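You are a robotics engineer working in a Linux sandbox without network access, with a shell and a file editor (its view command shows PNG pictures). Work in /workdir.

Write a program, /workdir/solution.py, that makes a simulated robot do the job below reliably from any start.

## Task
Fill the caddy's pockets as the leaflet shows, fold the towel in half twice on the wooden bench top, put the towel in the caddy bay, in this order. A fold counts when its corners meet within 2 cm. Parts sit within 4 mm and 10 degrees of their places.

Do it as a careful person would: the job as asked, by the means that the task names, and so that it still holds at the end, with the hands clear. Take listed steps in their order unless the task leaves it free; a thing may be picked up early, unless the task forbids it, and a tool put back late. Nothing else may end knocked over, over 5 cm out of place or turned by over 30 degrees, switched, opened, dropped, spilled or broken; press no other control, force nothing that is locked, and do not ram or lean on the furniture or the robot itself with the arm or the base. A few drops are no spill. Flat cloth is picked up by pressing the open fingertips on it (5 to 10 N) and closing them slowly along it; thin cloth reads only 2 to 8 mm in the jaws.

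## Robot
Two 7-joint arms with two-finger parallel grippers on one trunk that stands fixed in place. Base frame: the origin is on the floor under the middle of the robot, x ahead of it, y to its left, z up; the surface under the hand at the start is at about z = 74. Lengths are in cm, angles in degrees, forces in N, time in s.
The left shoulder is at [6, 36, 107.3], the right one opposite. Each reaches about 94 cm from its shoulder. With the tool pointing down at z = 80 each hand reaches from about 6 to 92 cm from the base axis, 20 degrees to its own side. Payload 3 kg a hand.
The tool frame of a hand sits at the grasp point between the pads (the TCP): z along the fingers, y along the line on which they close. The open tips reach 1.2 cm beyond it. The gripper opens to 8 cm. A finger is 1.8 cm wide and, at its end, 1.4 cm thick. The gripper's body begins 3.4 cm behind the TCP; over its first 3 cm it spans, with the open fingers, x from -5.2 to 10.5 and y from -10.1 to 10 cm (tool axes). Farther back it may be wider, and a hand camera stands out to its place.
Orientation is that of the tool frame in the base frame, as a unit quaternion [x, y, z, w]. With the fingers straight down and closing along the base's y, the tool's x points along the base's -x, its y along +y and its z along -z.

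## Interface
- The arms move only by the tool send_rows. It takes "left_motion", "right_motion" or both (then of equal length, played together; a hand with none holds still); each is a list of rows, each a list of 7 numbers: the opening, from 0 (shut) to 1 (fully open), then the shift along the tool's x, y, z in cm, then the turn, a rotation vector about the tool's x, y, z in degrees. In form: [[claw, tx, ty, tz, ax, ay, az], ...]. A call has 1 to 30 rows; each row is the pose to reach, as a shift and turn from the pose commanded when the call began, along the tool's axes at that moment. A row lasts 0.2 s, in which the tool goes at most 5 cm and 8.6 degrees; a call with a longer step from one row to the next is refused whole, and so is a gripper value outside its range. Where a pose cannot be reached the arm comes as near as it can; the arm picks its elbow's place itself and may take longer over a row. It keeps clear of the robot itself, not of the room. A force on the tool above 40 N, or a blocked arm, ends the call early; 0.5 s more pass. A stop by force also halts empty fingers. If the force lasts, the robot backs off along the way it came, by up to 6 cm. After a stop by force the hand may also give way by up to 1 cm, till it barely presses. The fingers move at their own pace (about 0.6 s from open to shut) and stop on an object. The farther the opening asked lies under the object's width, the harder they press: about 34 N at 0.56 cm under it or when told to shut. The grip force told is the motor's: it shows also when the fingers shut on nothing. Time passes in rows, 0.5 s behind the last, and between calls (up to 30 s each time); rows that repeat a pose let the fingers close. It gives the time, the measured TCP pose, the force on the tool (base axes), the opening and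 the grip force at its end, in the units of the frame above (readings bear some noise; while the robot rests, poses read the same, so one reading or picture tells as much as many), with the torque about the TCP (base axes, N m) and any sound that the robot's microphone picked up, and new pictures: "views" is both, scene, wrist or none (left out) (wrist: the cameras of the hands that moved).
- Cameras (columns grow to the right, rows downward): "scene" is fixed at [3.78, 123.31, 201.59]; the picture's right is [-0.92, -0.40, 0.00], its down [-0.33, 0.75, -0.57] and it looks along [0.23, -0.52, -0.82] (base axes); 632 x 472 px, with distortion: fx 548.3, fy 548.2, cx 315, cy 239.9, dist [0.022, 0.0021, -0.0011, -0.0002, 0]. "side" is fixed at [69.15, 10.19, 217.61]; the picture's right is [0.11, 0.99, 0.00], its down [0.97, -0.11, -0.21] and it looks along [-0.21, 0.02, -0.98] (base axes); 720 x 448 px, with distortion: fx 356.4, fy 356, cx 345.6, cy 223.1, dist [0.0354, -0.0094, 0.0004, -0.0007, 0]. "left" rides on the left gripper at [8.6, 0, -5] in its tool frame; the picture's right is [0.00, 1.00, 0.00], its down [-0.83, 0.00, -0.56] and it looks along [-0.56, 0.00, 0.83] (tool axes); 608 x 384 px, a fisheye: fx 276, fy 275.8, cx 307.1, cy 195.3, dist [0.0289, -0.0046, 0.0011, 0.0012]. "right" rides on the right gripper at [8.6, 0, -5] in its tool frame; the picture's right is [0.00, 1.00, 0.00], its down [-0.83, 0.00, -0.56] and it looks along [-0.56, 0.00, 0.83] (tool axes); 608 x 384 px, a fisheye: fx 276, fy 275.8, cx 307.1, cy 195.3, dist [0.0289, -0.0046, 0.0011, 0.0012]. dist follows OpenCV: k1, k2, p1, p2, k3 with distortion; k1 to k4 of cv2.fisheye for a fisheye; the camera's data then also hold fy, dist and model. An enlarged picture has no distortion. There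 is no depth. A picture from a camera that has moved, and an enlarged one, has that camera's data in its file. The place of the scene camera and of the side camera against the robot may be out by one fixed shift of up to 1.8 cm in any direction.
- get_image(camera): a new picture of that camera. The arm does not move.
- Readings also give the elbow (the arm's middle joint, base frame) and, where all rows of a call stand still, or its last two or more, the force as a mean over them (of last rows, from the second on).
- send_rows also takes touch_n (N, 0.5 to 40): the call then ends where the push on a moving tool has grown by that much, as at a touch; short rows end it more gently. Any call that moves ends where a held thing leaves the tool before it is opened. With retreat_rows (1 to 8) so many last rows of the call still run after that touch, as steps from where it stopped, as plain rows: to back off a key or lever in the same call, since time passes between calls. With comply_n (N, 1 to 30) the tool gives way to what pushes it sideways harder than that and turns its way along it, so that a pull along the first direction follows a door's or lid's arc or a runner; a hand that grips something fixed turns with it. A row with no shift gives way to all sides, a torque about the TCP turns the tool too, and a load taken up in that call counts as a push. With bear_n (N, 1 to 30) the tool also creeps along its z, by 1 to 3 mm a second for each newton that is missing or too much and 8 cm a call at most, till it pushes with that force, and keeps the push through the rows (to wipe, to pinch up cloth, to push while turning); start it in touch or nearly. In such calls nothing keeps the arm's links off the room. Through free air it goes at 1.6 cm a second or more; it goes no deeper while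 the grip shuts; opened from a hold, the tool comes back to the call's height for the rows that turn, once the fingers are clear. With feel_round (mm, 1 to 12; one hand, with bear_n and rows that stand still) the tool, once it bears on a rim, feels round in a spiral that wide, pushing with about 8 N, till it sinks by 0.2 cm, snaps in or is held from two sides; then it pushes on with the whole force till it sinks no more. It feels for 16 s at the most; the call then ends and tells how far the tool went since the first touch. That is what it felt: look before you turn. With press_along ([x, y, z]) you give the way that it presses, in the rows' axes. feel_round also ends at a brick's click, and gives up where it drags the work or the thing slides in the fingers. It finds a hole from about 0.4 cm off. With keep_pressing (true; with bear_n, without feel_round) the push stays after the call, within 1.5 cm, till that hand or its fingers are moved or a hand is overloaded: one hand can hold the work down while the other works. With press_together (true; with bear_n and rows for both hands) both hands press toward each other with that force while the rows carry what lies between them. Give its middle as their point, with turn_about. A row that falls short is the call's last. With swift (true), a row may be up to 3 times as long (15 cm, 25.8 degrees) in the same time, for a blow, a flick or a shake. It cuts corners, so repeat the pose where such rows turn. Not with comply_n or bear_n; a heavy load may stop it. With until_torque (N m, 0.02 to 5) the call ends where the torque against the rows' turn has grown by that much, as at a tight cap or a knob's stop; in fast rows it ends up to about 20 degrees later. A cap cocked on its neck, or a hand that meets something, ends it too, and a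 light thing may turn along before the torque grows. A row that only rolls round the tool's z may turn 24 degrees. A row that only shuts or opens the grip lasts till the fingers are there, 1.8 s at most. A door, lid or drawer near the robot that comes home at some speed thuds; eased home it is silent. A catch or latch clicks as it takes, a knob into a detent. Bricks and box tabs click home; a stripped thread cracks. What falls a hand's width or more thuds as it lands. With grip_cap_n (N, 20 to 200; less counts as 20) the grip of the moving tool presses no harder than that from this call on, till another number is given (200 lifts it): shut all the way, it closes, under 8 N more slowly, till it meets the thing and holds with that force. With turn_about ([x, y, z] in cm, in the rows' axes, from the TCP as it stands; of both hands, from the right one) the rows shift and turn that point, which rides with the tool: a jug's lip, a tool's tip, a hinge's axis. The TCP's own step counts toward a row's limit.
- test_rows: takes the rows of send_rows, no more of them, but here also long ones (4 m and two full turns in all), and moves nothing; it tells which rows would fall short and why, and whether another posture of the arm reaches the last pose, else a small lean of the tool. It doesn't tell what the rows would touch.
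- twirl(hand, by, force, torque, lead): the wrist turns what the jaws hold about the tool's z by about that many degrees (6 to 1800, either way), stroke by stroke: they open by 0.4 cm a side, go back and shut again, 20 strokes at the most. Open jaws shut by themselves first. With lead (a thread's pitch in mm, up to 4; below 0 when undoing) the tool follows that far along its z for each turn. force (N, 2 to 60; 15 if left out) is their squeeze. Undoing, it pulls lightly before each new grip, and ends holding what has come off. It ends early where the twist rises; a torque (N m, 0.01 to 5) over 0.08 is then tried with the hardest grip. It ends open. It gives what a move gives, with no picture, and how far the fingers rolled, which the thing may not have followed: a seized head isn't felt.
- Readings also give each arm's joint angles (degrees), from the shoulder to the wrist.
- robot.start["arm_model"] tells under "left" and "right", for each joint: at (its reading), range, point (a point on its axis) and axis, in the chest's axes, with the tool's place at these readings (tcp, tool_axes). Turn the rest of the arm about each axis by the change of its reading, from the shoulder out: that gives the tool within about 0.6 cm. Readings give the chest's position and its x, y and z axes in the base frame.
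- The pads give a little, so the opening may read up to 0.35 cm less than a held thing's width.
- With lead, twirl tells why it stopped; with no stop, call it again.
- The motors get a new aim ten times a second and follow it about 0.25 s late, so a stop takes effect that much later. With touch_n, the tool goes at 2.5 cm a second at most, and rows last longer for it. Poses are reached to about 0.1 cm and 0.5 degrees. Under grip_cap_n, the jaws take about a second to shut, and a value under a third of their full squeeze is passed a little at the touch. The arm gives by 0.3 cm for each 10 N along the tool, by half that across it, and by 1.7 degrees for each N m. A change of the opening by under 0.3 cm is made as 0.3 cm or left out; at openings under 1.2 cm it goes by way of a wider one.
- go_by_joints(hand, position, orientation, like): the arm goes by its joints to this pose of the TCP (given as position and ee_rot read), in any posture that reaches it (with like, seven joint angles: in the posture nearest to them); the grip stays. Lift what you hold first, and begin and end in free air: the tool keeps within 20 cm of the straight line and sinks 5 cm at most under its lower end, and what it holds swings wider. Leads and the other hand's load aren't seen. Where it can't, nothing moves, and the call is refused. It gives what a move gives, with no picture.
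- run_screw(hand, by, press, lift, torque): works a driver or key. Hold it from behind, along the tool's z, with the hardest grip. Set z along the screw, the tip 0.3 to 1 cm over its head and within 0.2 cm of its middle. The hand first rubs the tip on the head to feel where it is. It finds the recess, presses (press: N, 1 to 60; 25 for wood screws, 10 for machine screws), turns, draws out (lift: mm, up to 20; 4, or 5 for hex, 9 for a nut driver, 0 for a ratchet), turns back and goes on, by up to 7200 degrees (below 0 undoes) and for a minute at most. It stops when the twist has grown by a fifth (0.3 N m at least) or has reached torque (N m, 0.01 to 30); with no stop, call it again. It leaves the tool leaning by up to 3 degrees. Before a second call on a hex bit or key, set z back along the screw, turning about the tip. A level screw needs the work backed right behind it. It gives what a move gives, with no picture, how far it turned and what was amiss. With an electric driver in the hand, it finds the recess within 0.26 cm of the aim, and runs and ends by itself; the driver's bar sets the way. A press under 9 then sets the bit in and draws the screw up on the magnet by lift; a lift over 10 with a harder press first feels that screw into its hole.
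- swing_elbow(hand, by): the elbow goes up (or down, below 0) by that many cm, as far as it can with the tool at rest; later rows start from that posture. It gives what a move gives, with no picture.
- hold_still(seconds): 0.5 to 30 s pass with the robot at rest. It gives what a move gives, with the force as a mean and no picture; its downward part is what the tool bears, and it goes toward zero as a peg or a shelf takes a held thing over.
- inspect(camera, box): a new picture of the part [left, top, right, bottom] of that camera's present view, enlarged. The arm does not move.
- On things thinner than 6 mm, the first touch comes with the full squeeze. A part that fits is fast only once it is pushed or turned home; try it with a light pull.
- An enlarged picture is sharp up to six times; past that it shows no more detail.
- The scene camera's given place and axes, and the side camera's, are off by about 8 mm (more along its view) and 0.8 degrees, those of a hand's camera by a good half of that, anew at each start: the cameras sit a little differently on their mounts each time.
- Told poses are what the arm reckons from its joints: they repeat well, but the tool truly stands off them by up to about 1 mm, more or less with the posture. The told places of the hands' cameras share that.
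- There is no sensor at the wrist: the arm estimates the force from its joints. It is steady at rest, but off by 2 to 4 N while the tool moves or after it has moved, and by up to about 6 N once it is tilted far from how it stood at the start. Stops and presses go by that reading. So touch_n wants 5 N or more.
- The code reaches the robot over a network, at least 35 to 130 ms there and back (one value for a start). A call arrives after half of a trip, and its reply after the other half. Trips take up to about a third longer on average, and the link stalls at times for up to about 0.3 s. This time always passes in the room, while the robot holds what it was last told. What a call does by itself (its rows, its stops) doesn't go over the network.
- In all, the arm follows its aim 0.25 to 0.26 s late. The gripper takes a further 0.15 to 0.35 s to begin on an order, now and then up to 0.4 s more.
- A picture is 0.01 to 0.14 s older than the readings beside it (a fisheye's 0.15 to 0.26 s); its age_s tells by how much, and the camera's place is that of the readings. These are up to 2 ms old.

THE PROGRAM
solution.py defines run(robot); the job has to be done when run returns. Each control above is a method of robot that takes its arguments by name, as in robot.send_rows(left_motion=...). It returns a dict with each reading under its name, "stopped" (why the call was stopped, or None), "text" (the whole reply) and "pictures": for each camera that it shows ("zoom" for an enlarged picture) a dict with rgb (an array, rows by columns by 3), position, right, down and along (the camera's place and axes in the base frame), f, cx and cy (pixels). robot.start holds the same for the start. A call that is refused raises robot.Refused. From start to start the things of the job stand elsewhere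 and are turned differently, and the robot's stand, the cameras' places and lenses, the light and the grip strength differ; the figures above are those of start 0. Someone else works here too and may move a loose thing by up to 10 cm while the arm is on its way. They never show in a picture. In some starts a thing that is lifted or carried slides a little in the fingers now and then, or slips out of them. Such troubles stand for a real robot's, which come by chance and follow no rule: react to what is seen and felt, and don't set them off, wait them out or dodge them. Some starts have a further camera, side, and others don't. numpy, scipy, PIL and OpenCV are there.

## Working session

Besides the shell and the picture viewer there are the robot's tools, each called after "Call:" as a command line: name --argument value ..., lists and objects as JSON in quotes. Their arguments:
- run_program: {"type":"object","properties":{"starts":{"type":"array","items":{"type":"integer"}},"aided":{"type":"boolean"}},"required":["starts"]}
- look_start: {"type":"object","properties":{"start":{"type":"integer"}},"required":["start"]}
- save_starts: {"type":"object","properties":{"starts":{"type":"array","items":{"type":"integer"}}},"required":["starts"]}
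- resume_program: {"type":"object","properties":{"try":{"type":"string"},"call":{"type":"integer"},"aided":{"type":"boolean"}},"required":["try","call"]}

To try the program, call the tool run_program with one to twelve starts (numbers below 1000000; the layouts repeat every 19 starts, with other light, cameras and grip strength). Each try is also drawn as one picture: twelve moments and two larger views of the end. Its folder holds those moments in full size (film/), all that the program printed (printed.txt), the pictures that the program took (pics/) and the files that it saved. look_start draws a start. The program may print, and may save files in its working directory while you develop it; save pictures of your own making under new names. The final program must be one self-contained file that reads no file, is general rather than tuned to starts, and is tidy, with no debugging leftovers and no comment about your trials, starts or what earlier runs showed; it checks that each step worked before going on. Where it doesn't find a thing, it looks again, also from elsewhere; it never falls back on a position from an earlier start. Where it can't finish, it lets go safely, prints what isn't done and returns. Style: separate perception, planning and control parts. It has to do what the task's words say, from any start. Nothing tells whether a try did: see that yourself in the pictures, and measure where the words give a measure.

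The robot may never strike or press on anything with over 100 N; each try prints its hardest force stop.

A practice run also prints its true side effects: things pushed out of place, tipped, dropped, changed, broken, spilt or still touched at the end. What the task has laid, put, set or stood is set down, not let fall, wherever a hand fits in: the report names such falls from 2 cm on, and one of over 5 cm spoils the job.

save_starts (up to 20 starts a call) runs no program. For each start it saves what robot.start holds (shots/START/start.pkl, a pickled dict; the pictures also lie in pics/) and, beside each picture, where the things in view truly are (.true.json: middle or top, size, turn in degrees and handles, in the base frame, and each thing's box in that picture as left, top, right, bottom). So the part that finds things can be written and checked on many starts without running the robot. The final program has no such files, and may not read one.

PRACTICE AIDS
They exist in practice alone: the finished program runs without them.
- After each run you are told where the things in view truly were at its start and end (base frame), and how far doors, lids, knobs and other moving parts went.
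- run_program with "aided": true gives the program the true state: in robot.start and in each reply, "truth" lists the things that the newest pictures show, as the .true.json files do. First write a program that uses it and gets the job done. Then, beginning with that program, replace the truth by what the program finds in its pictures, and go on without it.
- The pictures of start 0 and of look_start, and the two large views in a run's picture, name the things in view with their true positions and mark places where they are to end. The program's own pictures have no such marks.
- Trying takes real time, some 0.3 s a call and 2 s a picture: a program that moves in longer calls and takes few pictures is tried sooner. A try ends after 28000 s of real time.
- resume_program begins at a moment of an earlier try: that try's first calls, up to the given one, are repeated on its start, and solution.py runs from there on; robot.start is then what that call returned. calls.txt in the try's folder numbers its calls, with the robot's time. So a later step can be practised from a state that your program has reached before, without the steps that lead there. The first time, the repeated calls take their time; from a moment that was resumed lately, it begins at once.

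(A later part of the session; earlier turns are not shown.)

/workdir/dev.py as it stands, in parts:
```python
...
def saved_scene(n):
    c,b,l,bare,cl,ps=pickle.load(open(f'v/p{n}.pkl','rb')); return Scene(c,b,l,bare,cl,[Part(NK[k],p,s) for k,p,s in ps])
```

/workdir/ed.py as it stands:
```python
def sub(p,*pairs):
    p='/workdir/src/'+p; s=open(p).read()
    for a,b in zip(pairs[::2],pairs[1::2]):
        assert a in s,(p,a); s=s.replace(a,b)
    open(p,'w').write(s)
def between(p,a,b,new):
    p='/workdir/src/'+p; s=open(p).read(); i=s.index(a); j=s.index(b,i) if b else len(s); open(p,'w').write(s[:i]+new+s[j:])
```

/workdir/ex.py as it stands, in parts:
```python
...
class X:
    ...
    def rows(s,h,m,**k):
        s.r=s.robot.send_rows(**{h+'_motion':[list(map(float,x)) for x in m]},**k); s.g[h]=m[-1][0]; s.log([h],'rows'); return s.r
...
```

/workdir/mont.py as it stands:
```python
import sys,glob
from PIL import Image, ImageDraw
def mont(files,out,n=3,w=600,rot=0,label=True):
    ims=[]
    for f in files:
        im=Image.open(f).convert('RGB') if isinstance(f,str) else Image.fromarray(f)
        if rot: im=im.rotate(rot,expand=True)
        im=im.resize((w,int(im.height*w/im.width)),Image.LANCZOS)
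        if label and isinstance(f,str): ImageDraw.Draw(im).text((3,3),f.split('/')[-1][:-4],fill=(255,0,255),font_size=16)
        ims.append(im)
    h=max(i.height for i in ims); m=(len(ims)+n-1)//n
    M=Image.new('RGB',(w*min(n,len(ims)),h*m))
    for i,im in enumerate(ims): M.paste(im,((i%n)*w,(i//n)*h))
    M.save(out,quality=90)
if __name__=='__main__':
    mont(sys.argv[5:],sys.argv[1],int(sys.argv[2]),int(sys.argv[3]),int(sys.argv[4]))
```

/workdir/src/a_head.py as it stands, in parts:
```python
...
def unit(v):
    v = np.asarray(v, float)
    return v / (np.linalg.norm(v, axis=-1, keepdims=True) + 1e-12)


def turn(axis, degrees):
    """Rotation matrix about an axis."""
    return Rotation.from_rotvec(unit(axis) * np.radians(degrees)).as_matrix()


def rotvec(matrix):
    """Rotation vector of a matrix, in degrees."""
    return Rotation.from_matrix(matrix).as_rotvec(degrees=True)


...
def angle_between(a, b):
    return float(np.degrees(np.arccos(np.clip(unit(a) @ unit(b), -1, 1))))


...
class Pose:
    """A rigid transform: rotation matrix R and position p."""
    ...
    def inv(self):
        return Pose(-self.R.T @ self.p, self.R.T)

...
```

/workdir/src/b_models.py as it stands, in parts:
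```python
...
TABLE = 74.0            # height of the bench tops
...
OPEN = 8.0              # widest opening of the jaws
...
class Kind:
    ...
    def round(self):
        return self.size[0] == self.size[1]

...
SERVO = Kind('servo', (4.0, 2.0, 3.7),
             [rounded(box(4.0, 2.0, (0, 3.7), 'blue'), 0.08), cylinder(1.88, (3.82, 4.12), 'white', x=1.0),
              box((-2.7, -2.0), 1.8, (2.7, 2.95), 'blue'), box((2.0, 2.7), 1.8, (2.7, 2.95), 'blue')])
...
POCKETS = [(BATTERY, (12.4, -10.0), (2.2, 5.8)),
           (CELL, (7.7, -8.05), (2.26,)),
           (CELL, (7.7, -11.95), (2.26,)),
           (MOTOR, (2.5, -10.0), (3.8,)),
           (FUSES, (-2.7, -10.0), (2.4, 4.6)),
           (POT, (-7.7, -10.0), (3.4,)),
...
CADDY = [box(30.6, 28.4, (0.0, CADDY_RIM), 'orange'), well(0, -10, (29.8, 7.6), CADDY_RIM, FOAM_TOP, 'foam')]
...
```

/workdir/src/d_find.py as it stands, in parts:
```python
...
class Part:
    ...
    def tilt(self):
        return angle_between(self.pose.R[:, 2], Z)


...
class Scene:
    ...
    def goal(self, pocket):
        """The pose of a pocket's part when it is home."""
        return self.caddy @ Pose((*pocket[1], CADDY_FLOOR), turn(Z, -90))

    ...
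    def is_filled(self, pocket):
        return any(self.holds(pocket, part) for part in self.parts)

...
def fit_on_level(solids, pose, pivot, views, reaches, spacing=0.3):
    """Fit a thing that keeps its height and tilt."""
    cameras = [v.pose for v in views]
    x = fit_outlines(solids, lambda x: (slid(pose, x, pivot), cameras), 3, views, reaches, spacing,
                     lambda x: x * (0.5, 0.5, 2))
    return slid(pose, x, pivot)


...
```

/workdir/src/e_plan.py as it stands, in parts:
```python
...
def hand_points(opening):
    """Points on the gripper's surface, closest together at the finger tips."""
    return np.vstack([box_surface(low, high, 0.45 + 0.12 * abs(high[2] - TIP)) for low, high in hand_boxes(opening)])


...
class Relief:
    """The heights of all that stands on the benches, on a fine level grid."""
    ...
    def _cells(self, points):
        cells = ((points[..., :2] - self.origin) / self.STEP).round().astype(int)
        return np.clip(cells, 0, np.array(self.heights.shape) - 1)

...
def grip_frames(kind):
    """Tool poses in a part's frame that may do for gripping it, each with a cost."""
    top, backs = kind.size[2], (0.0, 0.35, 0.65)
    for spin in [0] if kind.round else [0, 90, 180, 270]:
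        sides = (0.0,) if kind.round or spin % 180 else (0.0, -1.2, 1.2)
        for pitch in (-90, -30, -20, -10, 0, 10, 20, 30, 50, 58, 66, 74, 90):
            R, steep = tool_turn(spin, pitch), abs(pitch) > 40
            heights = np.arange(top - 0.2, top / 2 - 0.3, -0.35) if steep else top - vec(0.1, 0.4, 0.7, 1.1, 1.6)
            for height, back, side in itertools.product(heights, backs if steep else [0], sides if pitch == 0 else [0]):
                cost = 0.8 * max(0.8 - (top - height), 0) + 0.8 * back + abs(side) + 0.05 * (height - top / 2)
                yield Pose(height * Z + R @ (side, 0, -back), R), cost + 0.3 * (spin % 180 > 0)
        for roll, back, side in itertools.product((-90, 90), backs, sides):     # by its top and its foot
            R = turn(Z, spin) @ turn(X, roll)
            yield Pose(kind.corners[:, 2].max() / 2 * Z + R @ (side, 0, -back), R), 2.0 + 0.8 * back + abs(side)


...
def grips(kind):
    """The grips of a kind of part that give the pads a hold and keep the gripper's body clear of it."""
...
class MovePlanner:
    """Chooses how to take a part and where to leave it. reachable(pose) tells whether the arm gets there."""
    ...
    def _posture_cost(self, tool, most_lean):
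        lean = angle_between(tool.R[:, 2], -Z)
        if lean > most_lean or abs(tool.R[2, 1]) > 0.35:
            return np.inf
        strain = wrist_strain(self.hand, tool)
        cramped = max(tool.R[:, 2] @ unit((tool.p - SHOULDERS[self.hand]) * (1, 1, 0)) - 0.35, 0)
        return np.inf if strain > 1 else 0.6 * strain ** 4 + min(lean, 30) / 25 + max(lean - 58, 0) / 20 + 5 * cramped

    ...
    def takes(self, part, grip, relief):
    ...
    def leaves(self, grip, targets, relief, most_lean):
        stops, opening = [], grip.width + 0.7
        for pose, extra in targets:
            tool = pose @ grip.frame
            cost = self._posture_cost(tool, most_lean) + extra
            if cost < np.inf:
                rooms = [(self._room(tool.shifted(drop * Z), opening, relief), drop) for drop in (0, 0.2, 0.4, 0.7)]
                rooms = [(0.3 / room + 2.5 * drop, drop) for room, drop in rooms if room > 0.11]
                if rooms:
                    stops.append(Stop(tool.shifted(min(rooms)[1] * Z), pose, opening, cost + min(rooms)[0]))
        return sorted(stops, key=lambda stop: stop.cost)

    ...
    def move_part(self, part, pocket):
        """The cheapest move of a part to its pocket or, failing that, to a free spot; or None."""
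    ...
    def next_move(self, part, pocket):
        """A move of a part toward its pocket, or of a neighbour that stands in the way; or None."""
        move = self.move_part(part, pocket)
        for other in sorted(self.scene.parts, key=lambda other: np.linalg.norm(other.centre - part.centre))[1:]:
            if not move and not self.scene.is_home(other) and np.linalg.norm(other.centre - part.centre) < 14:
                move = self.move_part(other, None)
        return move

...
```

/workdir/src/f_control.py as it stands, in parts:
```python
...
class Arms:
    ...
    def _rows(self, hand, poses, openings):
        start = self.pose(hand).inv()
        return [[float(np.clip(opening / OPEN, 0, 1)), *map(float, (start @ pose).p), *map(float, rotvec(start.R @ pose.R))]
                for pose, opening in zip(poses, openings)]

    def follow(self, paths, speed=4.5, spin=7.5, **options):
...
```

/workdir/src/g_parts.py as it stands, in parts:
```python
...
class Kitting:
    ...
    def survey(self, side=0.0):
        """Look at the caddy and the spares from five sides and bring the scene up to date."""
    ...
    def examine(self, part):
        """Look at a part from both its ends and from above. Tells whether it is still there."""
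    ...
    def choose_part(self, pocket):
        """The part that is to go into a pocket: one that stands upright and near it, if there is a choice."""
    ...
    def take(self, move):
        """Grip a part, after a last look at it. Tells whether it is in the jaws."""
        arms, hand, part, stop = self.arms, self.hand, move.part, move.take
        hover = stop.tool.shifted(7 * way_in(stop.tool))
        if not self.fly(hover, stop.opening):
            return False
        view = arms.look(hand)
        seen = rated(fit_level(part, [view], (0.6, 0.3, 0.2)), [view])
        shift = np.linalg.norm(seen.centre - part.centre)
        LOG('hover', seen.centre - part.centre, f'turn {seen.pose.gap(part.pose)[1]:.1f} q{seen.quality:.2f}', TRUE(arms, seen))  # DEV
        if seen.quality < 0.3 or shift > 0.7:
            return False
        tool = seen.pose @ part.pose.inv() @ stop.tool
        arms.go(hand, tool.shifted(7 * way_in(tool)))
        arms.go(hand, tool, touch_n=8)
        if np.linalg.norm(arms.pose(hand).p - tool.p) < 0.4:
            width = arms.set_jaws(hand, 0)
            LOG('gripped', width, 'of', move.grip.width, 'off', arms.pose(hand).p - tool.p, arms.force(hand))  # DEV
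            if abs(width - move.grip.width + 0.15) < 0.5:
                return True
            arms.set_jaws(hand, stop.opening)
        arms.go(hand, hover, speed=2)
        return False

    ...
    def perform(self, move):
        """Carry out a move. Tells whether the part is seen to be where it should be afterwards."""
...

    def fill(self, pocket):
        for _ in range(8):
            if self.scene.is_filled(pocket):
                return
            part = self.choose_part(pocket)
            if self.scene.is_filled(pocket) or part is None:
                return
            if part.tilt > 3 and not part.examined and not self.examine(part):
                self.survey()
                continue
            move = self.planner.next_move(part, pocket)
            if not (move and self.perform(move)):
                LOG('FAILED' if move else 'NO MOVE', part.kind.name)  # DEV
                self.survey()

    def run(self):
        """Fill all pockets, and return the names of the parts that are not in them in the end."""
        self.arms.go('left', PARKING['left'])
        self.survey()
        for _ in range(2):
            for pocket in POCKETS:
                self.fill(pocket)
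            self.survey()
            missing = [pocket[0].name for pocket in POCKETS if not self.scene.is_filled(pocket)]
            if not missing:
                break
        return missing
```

```bash
cd /workdir; sed -n '1,215p' src/d_find.py
```

```text
# ======================================================================================
# Perception: the caddy and the parts
# ======================================================================================

GROUND = np.stack(np.meshgrid(np.arange(22, 90, 0.5), np.arange(-75, 85, 0.5), [TABLE], indexing='ij'), -1)[:, :, 0]
PART_COLOURS = ('green', 'purple', 'yellow', 'red', 'blue')


@dataclass(eq=False)
class Part:
    kind: Kind
    pose: Pose
    sunk: float = 0.0           # how deep it stands in a hole
    quality: float = 0.0        # the share of its outline that the pictures bear out
    examined: bool = False      # it has been looked at from close by since it last moved

    @property
    def solids(self):
        return self.kind.above(self.sunk)

    @property
    def centre(self):
        return self.pose(self.kind.middle)

    @property
    def tilt(self):
        return angle_between(self.pose.R[:, 2], Z)


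@dataclass(eq=False)
class Scene:
    """What is known to stand on the benches."""
    caddy: Pose
    board: Pose = None
    leaflet: Pose = None
    bare: np.ndarray = None     # per cell of GROUND: was the bare bench seen there?
    clutter: np.ndarray = None  # per cell of GROUND: does something without a model stand there?
    parts: list = field(default_factory=list)

    def goal(self, pocket):
        """The pose of a pocket's part when it is home."""
        return self.caddy @ Pose((*pocket[1], CADDY_FLOOR), turn(Z, -90))

    def holds(self, pocket, part):
        """Does the part sit in this pocket, the right way round?"""
        distance, angle = self.goal(pocket).gap(part.pose)
        return part.kind is pocket[0] and distance < 0.45 and (part.tilt if part.kind.round else angle) < 10

    def is_filled(self, pocket):
        return any(self.holds(pocket, part) for part in self.parts)

    def is_home(self, part):
        return any(self.holds(pocket, part) for pocket in POCKETS)

    def move_caddy(self, pose):
        """Take over a new pose of the caddy, with the parts that are in it."""
        for part in [part for part in self.parts if self.is_home(part)]:
            part.pose = pose @ self.caddy.inv() @ part.pose
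        self.caddy = pose

    def fixtures(self):
        """The things that parts may rest on, as (solid, pose)."""
        return [(s, self.caddy) for s in CADDY_BODY] + [(s, self.board) for s in BOARD if self.board]

    def holes(self, kind):
        """Where a kind of part fits in: the middle of each hole's floor, and its depth."""
        holes = [(self.goal(pocket).p, FOAM_TOP - CADDY_FLOOR) for pocket in POCKETS if pocket[0] is kind]
        if kind is CELL and self.board:
            holes += [(self.board((*middle, BOARD_TOP)), BLOCK_TOP - BOARD_TOP) for middle in BLOCK_HOLES]
        return holes

    def height_under(self, points):
        """The height of the highest surface under some points."""
        heights = [TABLE]
        for solid, pose in self.fixtures():
            local, low, high = pose.inv()(points)[:, :2], solid.corners.min(0), solid.corners.max(0)
            if ((local > low[:2]) & (local < high[:2])).all(1).any():
                heights.append(TABLE + high[2])
        return max(heights)


def slid(pose, x, pivot):
    """A pose shifted by x[:2] in the level plane and turned by x[2] (radians) about an upright axis."""
    spin = turn(Z, np.degrees(x[2]))
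    return Pose(pivot + spin @ (pose.p - pivot) + (x[0], x[1], 0), spin @ pose.R)


def fit_on_level(solids, pose, pivot, views, reaches, spacing=0.3):
    """Fit a thing that keeps its height and tilt."""
    cameras = [v.pose for v in views]
    x = fit_outlines(solids, lambda x: (slid(pose, x, pivot), cameras), 3, views, reaches, spacing,
                     lambda x: x * (0.5, 0.5, 2))
    return slid(pose, x, pivot)


def from_above(view, colour, height=0.0):
    """A colour class resampled on the GROUND grid, at some height over the bench."""
    return sample(view.colour(colour), view.project(GROUND + height * Z))


def on_ground(grid, points):
    """Look up a GROUND grid at some points."""
    return sample(np.float32(grid), (np.asarray(points) - GROUND[0, 0])[..., 1::-1] * 2)


def largest_patch(mask):
    labels, count = ndimage.label(mask)
    return labels == 1 + np.argmax(np.bincount(labels.ravel())[1:]) if count else mask


def match_pattern(layers, angles, least):
    """The level pose at which some GROUND grids agree best with their patterns (functions of x and y), or None."""
    offsets = GROUND[:97, :97] - GROUND[48, 48]
    best, pose = least, None
    for angle in angles:
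        x, y, _ = np.moveaxis(offsets @ turn(Z, angle), -1, 0)
        score = sum(cv2.filter2D(grid, -1, np.float32(pattern(x, y)), borderType=cv2.BORDER_CONSTANT)
                    for grid, pattern in layers) / 4
        if score.max() > best:
            best, pose = score.max(), Pose(GROUND.reshape(-1, 3)[score.argmax()], turn(Z, angle))
    return pose


def spot_caddy(view):
    """A first pose of the caddy from one picture taken from above, or None."""
    def bay(x, y):
        return 2.0 * ((abs(x) < 15.3) & (abs(y) < 14.2)) - ((abs(x) < 17.5) & (abs(y) < 16.5)) - strip(x, y)

    def strip(x, y):
        return (abs(x) < 14.9) & (abs(y + 10) < 3.8)

    return match_pattern([(from_above(view, 'orange', CADDY_RIM), bay), (from_above(view, 'foam', FOAM_TOP), strip)],
                         range(0, 360, 3), least=300)


def find_board(views, caddy):
    """The pose of the spares board, which lies alongside the caddy, or None."""
    def plate(x, y):
        return 2.0 * ((abs(x + 2) < 12.8) & (abs(y) < 4.5)) - ((abs(x + 2) < 15) & (abs(y) < 6))

    brown = np.mean([from_above(v, 'brown', BOARD_TOP) - from_above(v, 'wood', BOARD_TOP) for v in views], axis=0)
    brown[GROUND[..., 0] < BENCH_EDGE + 1] = 0
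    guesses = [match_pattern([(brown, plate)], [heading(caddy.R[:, 0]) + a], least=40) for a in range(-20, 21, 4)]
    boards = [fit_on_level(BOARD[:1], guess, guess.p, views, (1.0, 0.6, 0.3), 0.6) for guess in guesses if guess]
    return max(boards, key=lambda board: outline_score(BOARD[:1], board, views)[0], default=None)


def find_leaflet(views, caddy):
    """The pose of the leaflet behind the caddy, or None."""
    white = np.max([from_above(v, 'white') for v in views], axis=0) > 0.5
    wood = np.max([from_above(v, 'wood') for v in views], axis=0) > 0.5
    behind = (GROUND[..., 0] > caddy.p[0] + 15.5) & (GROUND[..., 1] > caddy.p[1] - 24)
    points = GROUND[largest_patch(ndimage.binary_opening(white & ~wood & behind, iterations=2))]
    if len(points) < 400:
        return None
    front = points[:, 0].min()
    return Pose((front, points[points[:, 0] < front + 10, 1].min(), TABLE))


def map_benches(views, scene):
    """Note where the benches are bare, and where things without a model stand on them."""
    scene.bare = np.max([from_above(v, c) for v in views for c in ('wood', 'grey')], axis=0) > 0.5
    known = np.zeros(scene.bare.shape, bool)
    for solid, pose in scene.fixtures() + [(s, scene.leaflet) for s in LEAFLET if scene.leaflet]:
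        local = pose.inv()(GROUND)[..., :2]
        known |= ((local > solid.corners.min(0)[:2] - 3) & (local < solid.corners.max(0)[:2] + 3)).all(-1)
    for part in scene.parts:
        known |= np.linalg.norm((GROUND - part.centre)[..., :2], axis=-1) < 6
    seen = np.max([sample(v.clear, v.project(GROUND)) for v in views], axis=0) > 0.5
    scene.clutter = ndimage.binary_opening(seen & ~scene.bare & ~known & (GROUND[..., 0] > BENCH_EDGE + 1), iterations=2)


def calibrate(views, caddy):
    """Find the camera's true seat on its mount, and the caddy's pose, from the caddy's outlines."""
    mount = views[0].mount

    def state(x):
        return slid(caddy, x, caddy.p), [v.told.nudged(x[3:]) for v in views]

    def prior(x):
        return x[3:] / (0.5, 0.5, 0.5, 0.01, 0.01, 0.01)

    rough = fit_outlines(CADDY, state, 9, views, (3, 2.5, 2, 1.5, 1, 0.7, 0.5), 0.6, prior)
    x = rough + fit_outlines(CADDY + POCKET_FLOORS, lambda x: state(rough + x), 9, views,
                             (0.4, 0.3, 0.25, 0.2), 0.4, lambda x: prior(rough + x))
    mount.error = x[3:]
    for view in views:
        view.refresh()
    return state(x)[0]


def refit_caddy(views, caddy, parts, reaches=(0.5, 0.3, 0.2)):
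    """The caddy's pose brought up to date, and the share of its outline that the views bear out."""
    things = [part.pose(1.05 * part.kind.corners) for part in parts]
    views = [view.without(things) for view in views]
    floors = [floor for floor, pocket in zip(POCKET_FLOORS, POCKETS)
              if all(np.linalg.norm(caddy((*pocket[1], CADDY_FLOOR)) - part.pose.p) > 1.5 for part in parts)]
    caddy = fit_on_level(CADDY + floors, caddy, caddy.p, views, reaches)
    matched, shown = outline_score(CADDY, caddy, views)
    return caddy, matched / max(shown, 1.0)


def evidence(view, colour, caddy):
    """Per pixel: 1 for a part's own colour, 0 where something else may hide it, below 0 for the background."""
    own, unsure = view.colour(colour), np.max([view.colour(c) for c in PART_COLOURS], axis=0)
    if colour == 'black':
        # The foam and the floor under the bench are dark as well; against the foam, bright metal tells.
        foam = view.region(caddy([(x, y, FOAM_TOP) for x in range(-15, 16, 5) for y in (-14.2, -5.8)]))
        rows, cols = own.shape
        uv = np.stack(np.meshgrid(np.arange(0, cols, 4), np.arange(0, rows, 4)), -1)
        bench = cv2.resize(np.float32(view.on_plane(uv, TABLE)[..., 0] > BENCH_EDGE), (cols, rows))
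        unsure = np.max([unsure, own, view.colour('grey')], axis=0)
        own = np.where(foam > 0, view.colour('grey'), own * bench)
```

```bash
cd /workdir; python mont.py v/m.png 2 608 0 runs/033_start12/pics/094_right.png runs/033_start12/pics/097_right.png runs/033_start12/pics/169_right.png runs/033_start12/pics/180_right.png 2>&1 | tail -2; ls runs/033_start12/pics | grep right.png | tr '\n' ' ' | cut -c300-900; cat dev.py
```

```text
ight.png 110_right.png 116_right.png 119_right.png 127_right.png 134_right.png 143_right.png 151_right.png 153_right.png 155_right.png 160_right.png 165_right.png 169_right.png 173_right.png 180_right.png 185_right.png 187_right.png 189_right.png 191_right.png 194_right.png 196_right.png 198_right.png 204_right.png 207_right.png 215_right.png 217_right.png 219_right.png 221_right.png 224_right.png 226_right.png 228_right.png 230_right.png 232_right.png 235_right.png 237_right.png 239_right.png 241_right.png 243_right.png 246_right.png 248_right.png 250_right.png 252_right.png 254_right.png 257_
import glob
for f in sorted(glob.glob('/workdir/src/*.py')): exec(compile(open(f).read(),f,'exec'))
from mont import mont
KN={'spare servo':SERVO,'grease pot':POT,'fuse case':FUSES,'spare motor':MOTOR,'purple cell':CELL,'battery pack':BATTERY}
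def mk(d,h,m): return View(d['pictures'][h],m,Pose(d[h+'_position'],Rotation.from_quat(d[h+'_ee_rot']).as_matrix()),d[h+'_width'])
def draw(v,items,k=1,col=(0,255,255)):
    im=cv2.resize(v.raw,None,fx=k,fy=k,interpolation=cv2.INTER_CUBIC)
    for solids,pose in items:
        for s in solids:
            o=outline(s,pose,v,.15)
            if o is not None:
                for u in o[1]: cv2.circle(im,tuple(np.round((u+.5)*k-.5).astype(int)),0,col,-1)
    return im
def load(n,h='right',run='029'):
    D=pickle.load(open(f'runs/{run}_start{n}/data.pkl','rb')); m=Mount(); V=[mk(d,h,m) for d in D]; balance_colours(V[0])
    for v in V: v.refresh()
    T=list({(t['name'],tuple(t['centre'])):t for d in D for t in d['truth'] if 'centre' in t}.values())
    return V,T,calibrate(V,spot_caddy(V[0]))
NS=(19,20,21,22,23,24,25,27,28,29,31,33)
def compare(parts,T):
    o=[]
    for p in parts:
        c=p.pose((p.kind.corners.min(0)+p.kind.corners.max(0))/2); t=min((t for t in T if KN.get(t['name']) is p.kind),key=lambda t:np.linalg.norm(c-t['centre']))
        o.append(f"{p.kind.name[:4]} e{np.linalg.norm(c-t['centre']):.2f} q{p.quality:.2f}"+(f" T{p.tilt:.0f}/{t['tilt']}" if t['tilt'] or p.tilt>1 else '')+(f" y{wrap(heading(p.pose.R[:,0])-t['yaw']):.0f}" if not p.kind.round else ''))
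    return '; '.join(o)
def load_scene(n):
    V,T,caddy=load(n); sc=Scene(caddy,find_board(V,caddy),find_leaflet(V,caddy)); return V,T,sc
NK={k.name:k for k in KN.values()}
def saved_scene(n):
    c,b,l,bare,cl,ps=pickle.load(open(f'v/p{n}.pkl','rb')); return Scene(c,b,l,bare,cl,[Part(NK[k],p,s) for k,p,s in ps])
```

View /workdir/v/m.png

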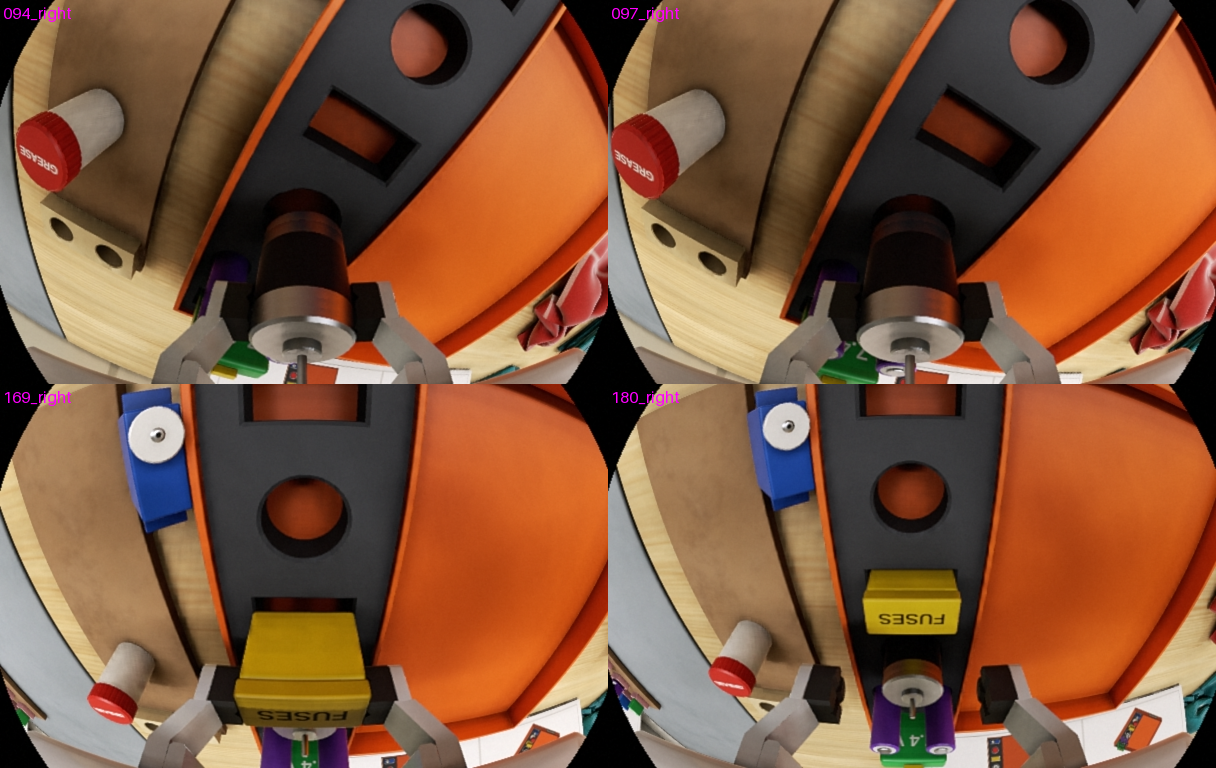

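```bash
cd /workdir; python mont.py v/m.png 2 608 0 runs/033_start12/pics/116_right.png runs/033_start12/pics/119_right.png; cat runs/033_start12/pics/119_right.json | head -c 900
```

```text
{"position": [56.13, -0.92, 86.43], "right": [0.0029, -1.0, -0.0036], "down": [-0.8262, -0.0043, 0.5634], "along": [-0.5634, 0.0014, -0.8262], "f": 276.0, "cx": 307.1, "cy": 195.3, "fy": 275.8, "dist": [0.0289, -0.0046, 0.0011, 0.0012], "model": "fisheye", "age_s": 0.221}
```

View /workdir/v/m.png

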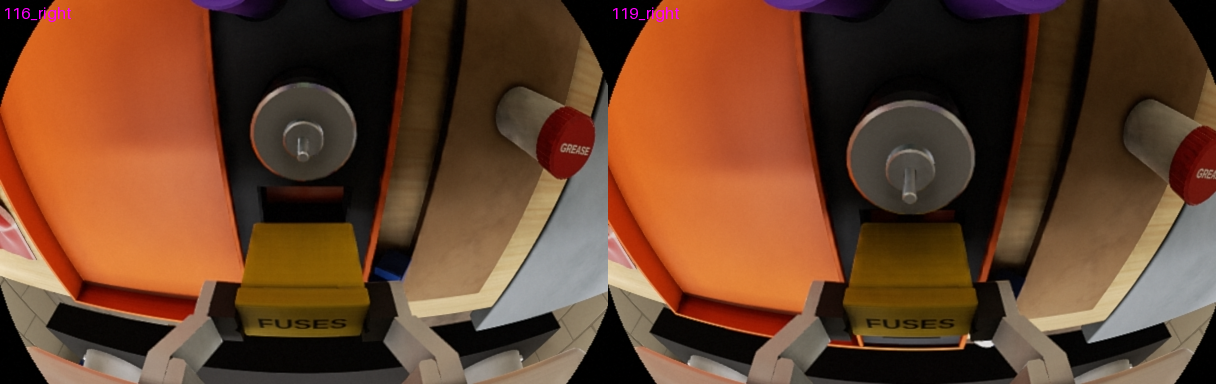

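```bash
cd /workdir; python - <<'E'
from ed import *
sub('f_control.py', """        start = self.pose(hand).inv()
        return [[float(np.clip(opening / OPEN, 0, 1)), *map(float, (start @ pose).p), *map(float, rotvec(start.R @ pose.R))]
                for pose, opening in zip(poses, openings)]
""", """        start, spin, rows = self.pose(hand).inv(), np.zeros(3), []
        for pose, opening in zip(poses, openings):
            short_way = rotvec(start.R @ pose.R)
            spin = min((short_way, short_way - 360 * unit(short_way)), key=lambda way: np.linalg.norm(way - spin))
            rows.append([float(value) for value in (np.clip(opening / OPEN, 0, 1), *(start @ pose).p, *spin)])
        return rows
""")
sub('d_find.py', """def fit_on_level(solids, pose, pivot, views, reaches, spacing=0.3):
    \"\"\"Fit a thing that keeps its height and tilt.\"\"\"""", """def fit_on_level(solids, pose, pivot, views, reaches, spacing=0.3, inertia=0.5):
    \"\"\"Fit a thing that keeps its height and tilt. With inertia it stays put where the views tell little.\"\"\"""",
"lambda x: x * (0.5, 0.5, 2))", "lambda x: x * (1, 1, 4) * inertia)",
"caddy = fit_on_level(CADDY + floors, caddy, caddy.p, views, reaches)", "caddy = fit_on_level(CADDY + floors, caddy, caddy.p, views, reaches, inertia=20 if reaches[0] < 1 else 0.5)")
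sub('e_plan.py', """            cost = self._posture_cost(tool, most_lean) + extra
""", """            cost = self._posture_cost(tool, most_lean) + extra
            cost += 0.4 * (pose.p[2] > TABLE + 0.3) * max(tool.R[:, 0] @ self.scene.caddy.R[:, 0], 0)     # to see empty pockets
""")
sub('g_parts.py', """        if seen.quality < 0.3 or shift > 0.7:
            return False
        tool = seen.pose @ part.pose.inv() @ stop.tool
""", """        if seen.quality < (0.15 if part.examined else 0.3) or shift > 0.7:
            return False
        tool = seen.pose @ part.pose.inv() @ stop.tool if seen.quality > 0.35 else stop.tool
""")
E
cat t16.py; cat > t18.py <<'E'
exec(open('dev.py').read())
LOG=print
sc=saved_scene(31)
print(sc.caddy, sc.board)
sc.caddy=Pose((50.05,9.35,74),turn(Z,-1.1)); 
sc.parts=[Part(p[0],sc.goal(p),2.0) for p in POCKETS[:-1]]
R=np.array([[-1,0,0],[0,0,1],[0,1,0]]).T.astype(float); 
R=np.column_stack([(-1,0,0),(0,0,1),(0,1,0)]).astype(float); print(np.linalg.det(R))
s=Part(SERVO,Pose((39.75,-9.2,75),R)); sc.parts.append(s)
for by in (-13.2,-13.5):
    sc.board=Pose((50.5,by,74),sc.board.R)
    pl=MovePlanner('right',sc,lambda p:True); rel=Relief(sc,without=[s])
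    T=[(g,pl.takes(s,g,rel)) for g in grips(SERVO)]
    print(by,len(T),sum(len(t)>0 for g,t in T))
    for g,t in T:
        if t: print('  ',g.frame,g.width,round(g.cost,2),t[0].tool,round(t[0].cost,2))
    print(pl.next_move(s,POCKETS[-1]) is not None)
E
OMP_NUM_THREADS=1 python t18.py | cut -c1-220
```

```text
from dev import *
import dev,sys
def LG(*a):
    if len(sys.argv)<3: print(*a)
dev.LOG=LG
for n in map(int,sys.argv[1:]):
    sc=saved_scene(n); t=time.time(); o=[]
    for pocket in POCKETS:
        for it in range(5):
            part=min((p for p in sc.parts if p.kind is pocket[0] and not sc.is_home(p)),key=lambda p:p.tilt)
            m=MovePlanner('right',sc,lambda p:True).next_move(part,pocket)
            if m is None: o.append(part.kind.name[:4]+' NONE'); part.pose=sc.goal(pocket); break
            o.append(f"{m.part.kind.name[:4]}{'' if m.pocket else '>'}{m.take.cost:.1f}/{m.leave.cost:.1f}")
            m.part.pose=m.leave.part
            if m.pocket: break
    print(n,f'{time.time()-t:.0f}s',*o)
<[50.39  9.12 74.  ] yaw 0.2 z [0. 0. 1.]> <[ 50.37 -13.18  74.  ] yaw 0.1 z [0. 0. 1.]>
1.0
-13.2 588 0
False
-13.5 588 0
False
```

```bash
cd /workdir; cat >> t18.py <<'E'
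for g in grips(SERVO):
    tool=s.pose@g.frame
    if angle_between(tool.R[:,2],-Z)<42 and abs(tool.R[2,1])<.35 and g.width>4.5 and abs(tool.p[1]+6.6)<.5:
        P=tool(hand_points(g.width+.6)); i,j=rel._cells(P).T; d=P[:,2]-rel.swollen[0][i,j]
        print(tool,g.width,round(pl._posture_cost(tool,42),2),round(d.min(),2),P[d.argmin()],hand_points(g.width+.6)[d.argmin()])
E
OMP_NUM_THREADS=1 python t18.py | cut -c1-220 | tail -n +7 | head -30
```

```text
<[39.75 -6.4  75.  ] yaw 90.0 z [ 0.   -0.64 -0.77]> 5.4 inf -6.16 [41.75  0.97 73.39] [ 6.68  2.   -3.5 ]
<[39.75 -6.18 75.27] yaw 90.0 z [ 0.   -0.64 -0.77]> 5.4 inf -5.9 [41.75  1.19 73.65] [ 6.68  2.   -3.5 ]
<[39.75 -6.75 75.  ] yaw 90.0 z [ 0.   -0.64 -0.77]> 5.4 inf -6.16 [41.75  0.62 73.39] [ 6.68  2.   -3.5 ]
<[39.75 -6.53 75.27] yaw 90.0 z [ 0.   -0.64 -0.77]> 5.4 inf -5.9 [41.75  0.84 73.65] [ 6.68  2.   -3.5 ]
<[39.75 -6.33 75.5 ] yaw 90.0 z [ 0.   -0.64 -0.77]> 5.4 inf -5.67 [41.75  1.04 73.88] [ 6.68  2.   -3.5 ]
<[39.75 -6.88 75.27] yaw 90.0 z [ 0.   -0.64 -0.77]> 5.4 inf -6.51 [41.75  1.22 73.04] [ 7.64  2.   -3.5 ]
<[39.75 -6.68 75.5 ] yaw 90.0 z [ 0.   -0.64 -0.77]> 5.4 inf -5.67 [41.75  0.69 73.88] [ 6.68  2.   -3.5 ]
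<[39.75 -7.03 75.5 ] yaw 90.0 z [ 0.   -0.64 -0.77]> 5.4 inf -6.28 [41.75  1.07 73.27] [ 7.64  2.   -3.5 ]
<[39.75 -6.4  75.  ] yaw 90.0 z [ 0.   -0.53 -0.85]> 5.4 inf -5.12 [41.75  1.12 74.43] [ 6.68  2.   -3.5 ]
<[39.75 -6.21 75.3 ] yaw 90.0 z [ 0.   -0.53 -0.85]> 5.4 inf -4.83 [41.75  1.31 74.72] [ 6.68  2.   -3.5 ]
<[39.75 -6.75 75.  ] yaw 90.0 z [ 0.   -0.53 -0.85]> 5.4 inf -5.12 [41.75  0.77 74.43] [ 6.68  2.   -3.5 ]
<[39.75 -6.56 75.3 ] yaw 90.0 z [ 0.   -0.53 -0.85]> 5.4 inf -4.83 [41.75  0.96 74.72] [ 6.68  2.   -3.5 ]
<[39.75 -6.41 75.55] yaw 90.0 z [ 0.   -0.53 -0.85]> 5.4 inf -4.57 [41.75  1.12 74.98] [ 6.68  2.   -3.5 ]
<[39.75 -6.91 75.3 ] yaw 90.0 z [ 0.   -0.53 -0.85]> 5.4 inf -4.83 [41.75  0.61 74.72] [ 6.68  2.   -3.5 ]
<[39.75 -6.76 75.55] yaw 90.0 z [ 0.   -0.53 -0.85]> 5.4 inf -4.57 [41.75  0.77 74.98] [ 6.68  2.   -3.5 ]
<[39.75 -6.4  75.  ] yaw 90.0 z [ 0.   -0.41 -0.91]> 5.4 inf -4.07 [41.75  1.13 75.48] [ 6.68  2.   -3.5 ]
<[39.75 -6.26 75.32] yaw 90.0 z [ 0.   -0.41 -0.91]> 5.4 inf -3.75 [41.75  1.27 75.8 ] [ 6.68  2.   -3.5 ]
<[39.75 -6.14 75.59] yaw 90.0 z [ 0.   -0.41 -0.91]> 5.4 inf -3.09 [40.75  0.52 76.46] [ 5.73  1.   -3.5 ]
<[39.75 -6.75 75.  ] yaw 90.0 z [ 0.   -0.41 -0.91]> 5.4 inf -4.07 [41.75  0.78 75.48] [ 6.68  2.   -3.5 ]
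<[39.75 -6.61 75.32] yaw 90.0 z [ 0.   -0.41 -0.91]> 5.4 inf -3.75 [41.75  0.92 75.8 ] [ 6.68  2.   -3.5 ]
<[39.75 -6.49 75.59] yaw 90.0 z [ 0.   -0.41 -0.91]> 5.4 inf -3.48 [41.75  1.04 76.07] [ 6.68  2.   -3.5 ]
<[39.75 -6.96 75.32] yaw 90.0 z [ 0.   -0.41 -0.91]> 5.4 inf -3.75 [41.75  0.57 75.8 ] [ 6.68  2.   -3.5 ]
<[39.75 -6.84 75.59] yaw 90.0 z [ 0.   -0.41 -0.91]> 5.4 inf -3.48 [41.75  0.69 76.07] [ 6.68  2.   -3.5 ]
<[39.75 -6.4  75.  ] yaw 90.0 z [ 0.   -0.28 -0.96]> 5.4 inf -3.03 [41.75  0.99 76.52] [ 6.68  2.   -3.5 ]
<[39.75 -6.3  75.34] yaw 90.0 z [ 0.   -0.28 -0.96]> 5.4 inf -2.69 [41.75  1.08 76.86] [ 6.68  2.   -3.5 ]
<[39.75 -6.22 75.62] yaw 90.0 z [ 0.   -0.28 -0.96]> 5.4 inf -2.4 [41.75  1.17 77.15] [ 6.68  2.   -3.5 ]
<[39.75 -6.75 75.  ] yaw 90.0 z [ 0.   -0.28 -0.96]> 5.4 inf -3.03 [41.75  0.64 76.52] [ 6.68  2.   -3.5 ]
<[39.75 -6.65 75.34] yaw 90.0 z [ 0.   -0.28 -0.96]> 5.4 inf -2.69 [41.75  0.73 76.86] [ 6.68  2.   -3.5 ]
<[39.75 -6.57 75.62] yaw 90.0 z [ 0.   -0.28 -0.96]> 5.4 inf -2.4 [41.75  0.82 77.15] [ 6.68  2.   -3.5 ]
<[39.75 -7.   75.34] yaw 90.0 z [ 0.   -0.28 -0.96]> 5.4 inf -2.95 [41.75  1.3  76.6 ] [ 7.64  2.   -3.5 ]
```

```bash
cd /workdir; python - <<'E'
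from ed import *
sub('e_plan.py', "for pitch in (-90, -30,", "for pitch in (-110, -100, -90, -30,")
between('g_parts.py', "    def fill(self, pocket):", "    def run(self):", '''    def clear_the_row(self):
        """Stand up the parts that lie close to the pockets while there is still room to grip them."""
        for part in list(self.scene.parts):
            if part.tilt > 25 and (self.scene.caddy.inv()(part.centre))[1] > -19.5 and self.examine(part):
                move = self.planner.move_part(part, None)
                if move and not self.perform(move):
                    return self.survey()

    def fill(self, pocket):
        """Bring a part into a pocket, by as many moves and new looks as it takes."""
        patience = 8
        while patience > 0 and not self.scene.is_filled(pocket):
            part = self.choose_part(pocket)
            if self.scene.is_filled(pocket) or part is None:
                return
            there = part.tilt < 3 or part.examined or self.examine(part)
            move = there and self.planner.next_move(part, pocket)
            patience -= 4 if move is None else 1
            if not (move and self.perform(move)):
                LOG('NO MOVE' if move is None else 'FAILED', part.kind.name)  # DEV
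                self.survey()

''')
sub('g_parts.py', """        self.survey()
        for _ in range(2):""", """        self.survey()
        self.clear_the_row()
        for _ in range(2):""")
E
cat ed.py; sed -n '/def fill/,$p' src/g_parts.py; OMP_NUM_THREADS=1 python t18.py | cut -c1-220 | sed -n '3,14p'
```

```text
def sub(p,*pairs):
    p='/workdir/src/'+p; s=open(p).read()
    for a,b in zip(pairs[::2],pairs[1::2]):
        assert a in s,(p,a); s=s.replace(a,b)
    open(p,'w').write(s)
def between(p,a,b,new):
    p='/workdir/src/'+p; s=open(p).read(); i=s.index(a); j=s.index(b,i) if b else len(s); open(p,'w').write(s[:i]+new+s[j:])
    def fill(self, pocket):
        """Bring a part into a pocket, by as many moves and new looks as it takes."""
        patience = 8
        while patience > 0 and not self.scene.is_filled(pocket):
            part = self.choose_part(pocket)
            if self.scene.is_filled(pocket) or part is None:
                return
            there = part.tilt < 3 or part.examined or self.examine(part)
            move = there and self.planner.next_move(part, pocket)
            patience -= 4 if move is None else 1
            if not (move and self.perform(move)):
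                LOG('NO MOVE' if move is None else 'FAILED', part.kind.name)  # DEV
                self.survey()

    def run(self):
        """Fill all pockets, and return the names of the parts that are not in them in the end."""
        self.arms.go('left', PARKING['left'])
        self.survey()
        self.clear_the_row()
        for _ in range(2):
            for pocket in POCKETS:
                self.fill(pocket)
            self.survey()
            missing = [pocket[0].name for pocket in POCKETS if not self.scene.is_filled(pocket)]
            if not missing:
                break
        return missing
-13.2 718 7
   <[0.   0.61 2.93] yaw -90.0 z [-0.   -0.94  0.34]> 5.4 1.29 <[39.75 -6.27 75.61] yaw -90.0 z [ 0.    0.34 -0.94]> 3.72
   <[0.   0.61 2.58] yaw -90.0 z [-0.   -0.94  0.34]> 5.4 1.3 <[39.75 -6.62 75.61] yaw -90.0 z [ 0.    0.34 -0.94]> 1.8
   <[0.   0.61 2.23] yaw -90.0 z [-0.   -0.94  0.34]> 5.4 1.58 <[39.75 -6.97 75.61] yaw -90.0 z [ 0.    0.34 -0.94]> 1.8
   <[0.   0.64 3.04] yaw -90.0 z [-0.   -0.98  0.17]> 5.4 1.58 <[39.75 -6.16 75.64] yaw -90.0 z [ 0.    0.17 -0.98]> 1.8
   <[0.   0.64 2.69] yaw -90.0 z [-0.   -0.98  0.17]> 5.4 1.4 <[39.75 -6.51 75.64] yaw -90.0 z [ 0.    0.17 -0.98]> 1.18
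   <[0.   0.64 2.34] yaw -90.0 z [-0.   -0.98  0.17]> 5.4 1.64 <[39.75 -6.86 75.64] yaw -90.0 z [ 0.    0.17 -0.98]> 0.98
   <[0.   0.64 1.99] yaw -90.0 z [-0.   -0.98  0.17]> 5.4 1.73 <[39.75 -7.21 75.64] yaw -90.0 z [ 0.    0.17 -0.98]> 1.18
plan servo ASIDE grip 1.40 take 1.18 leave 1.93 <[0.   0.64 2.69] yaw -90.0 z [-0.   -0.98  0.17]> w 5.4 open 7.2 
    take <[39.75 -6.51 75.64] yaw -90.0 z [ 0.    0.17 -0.98]> leave <[ 40.22 -29.92  75.64] yaw 150.0 z [ 0.15 -0.09 -0.98]> drop 0.0
True
-13.5 718 7
```

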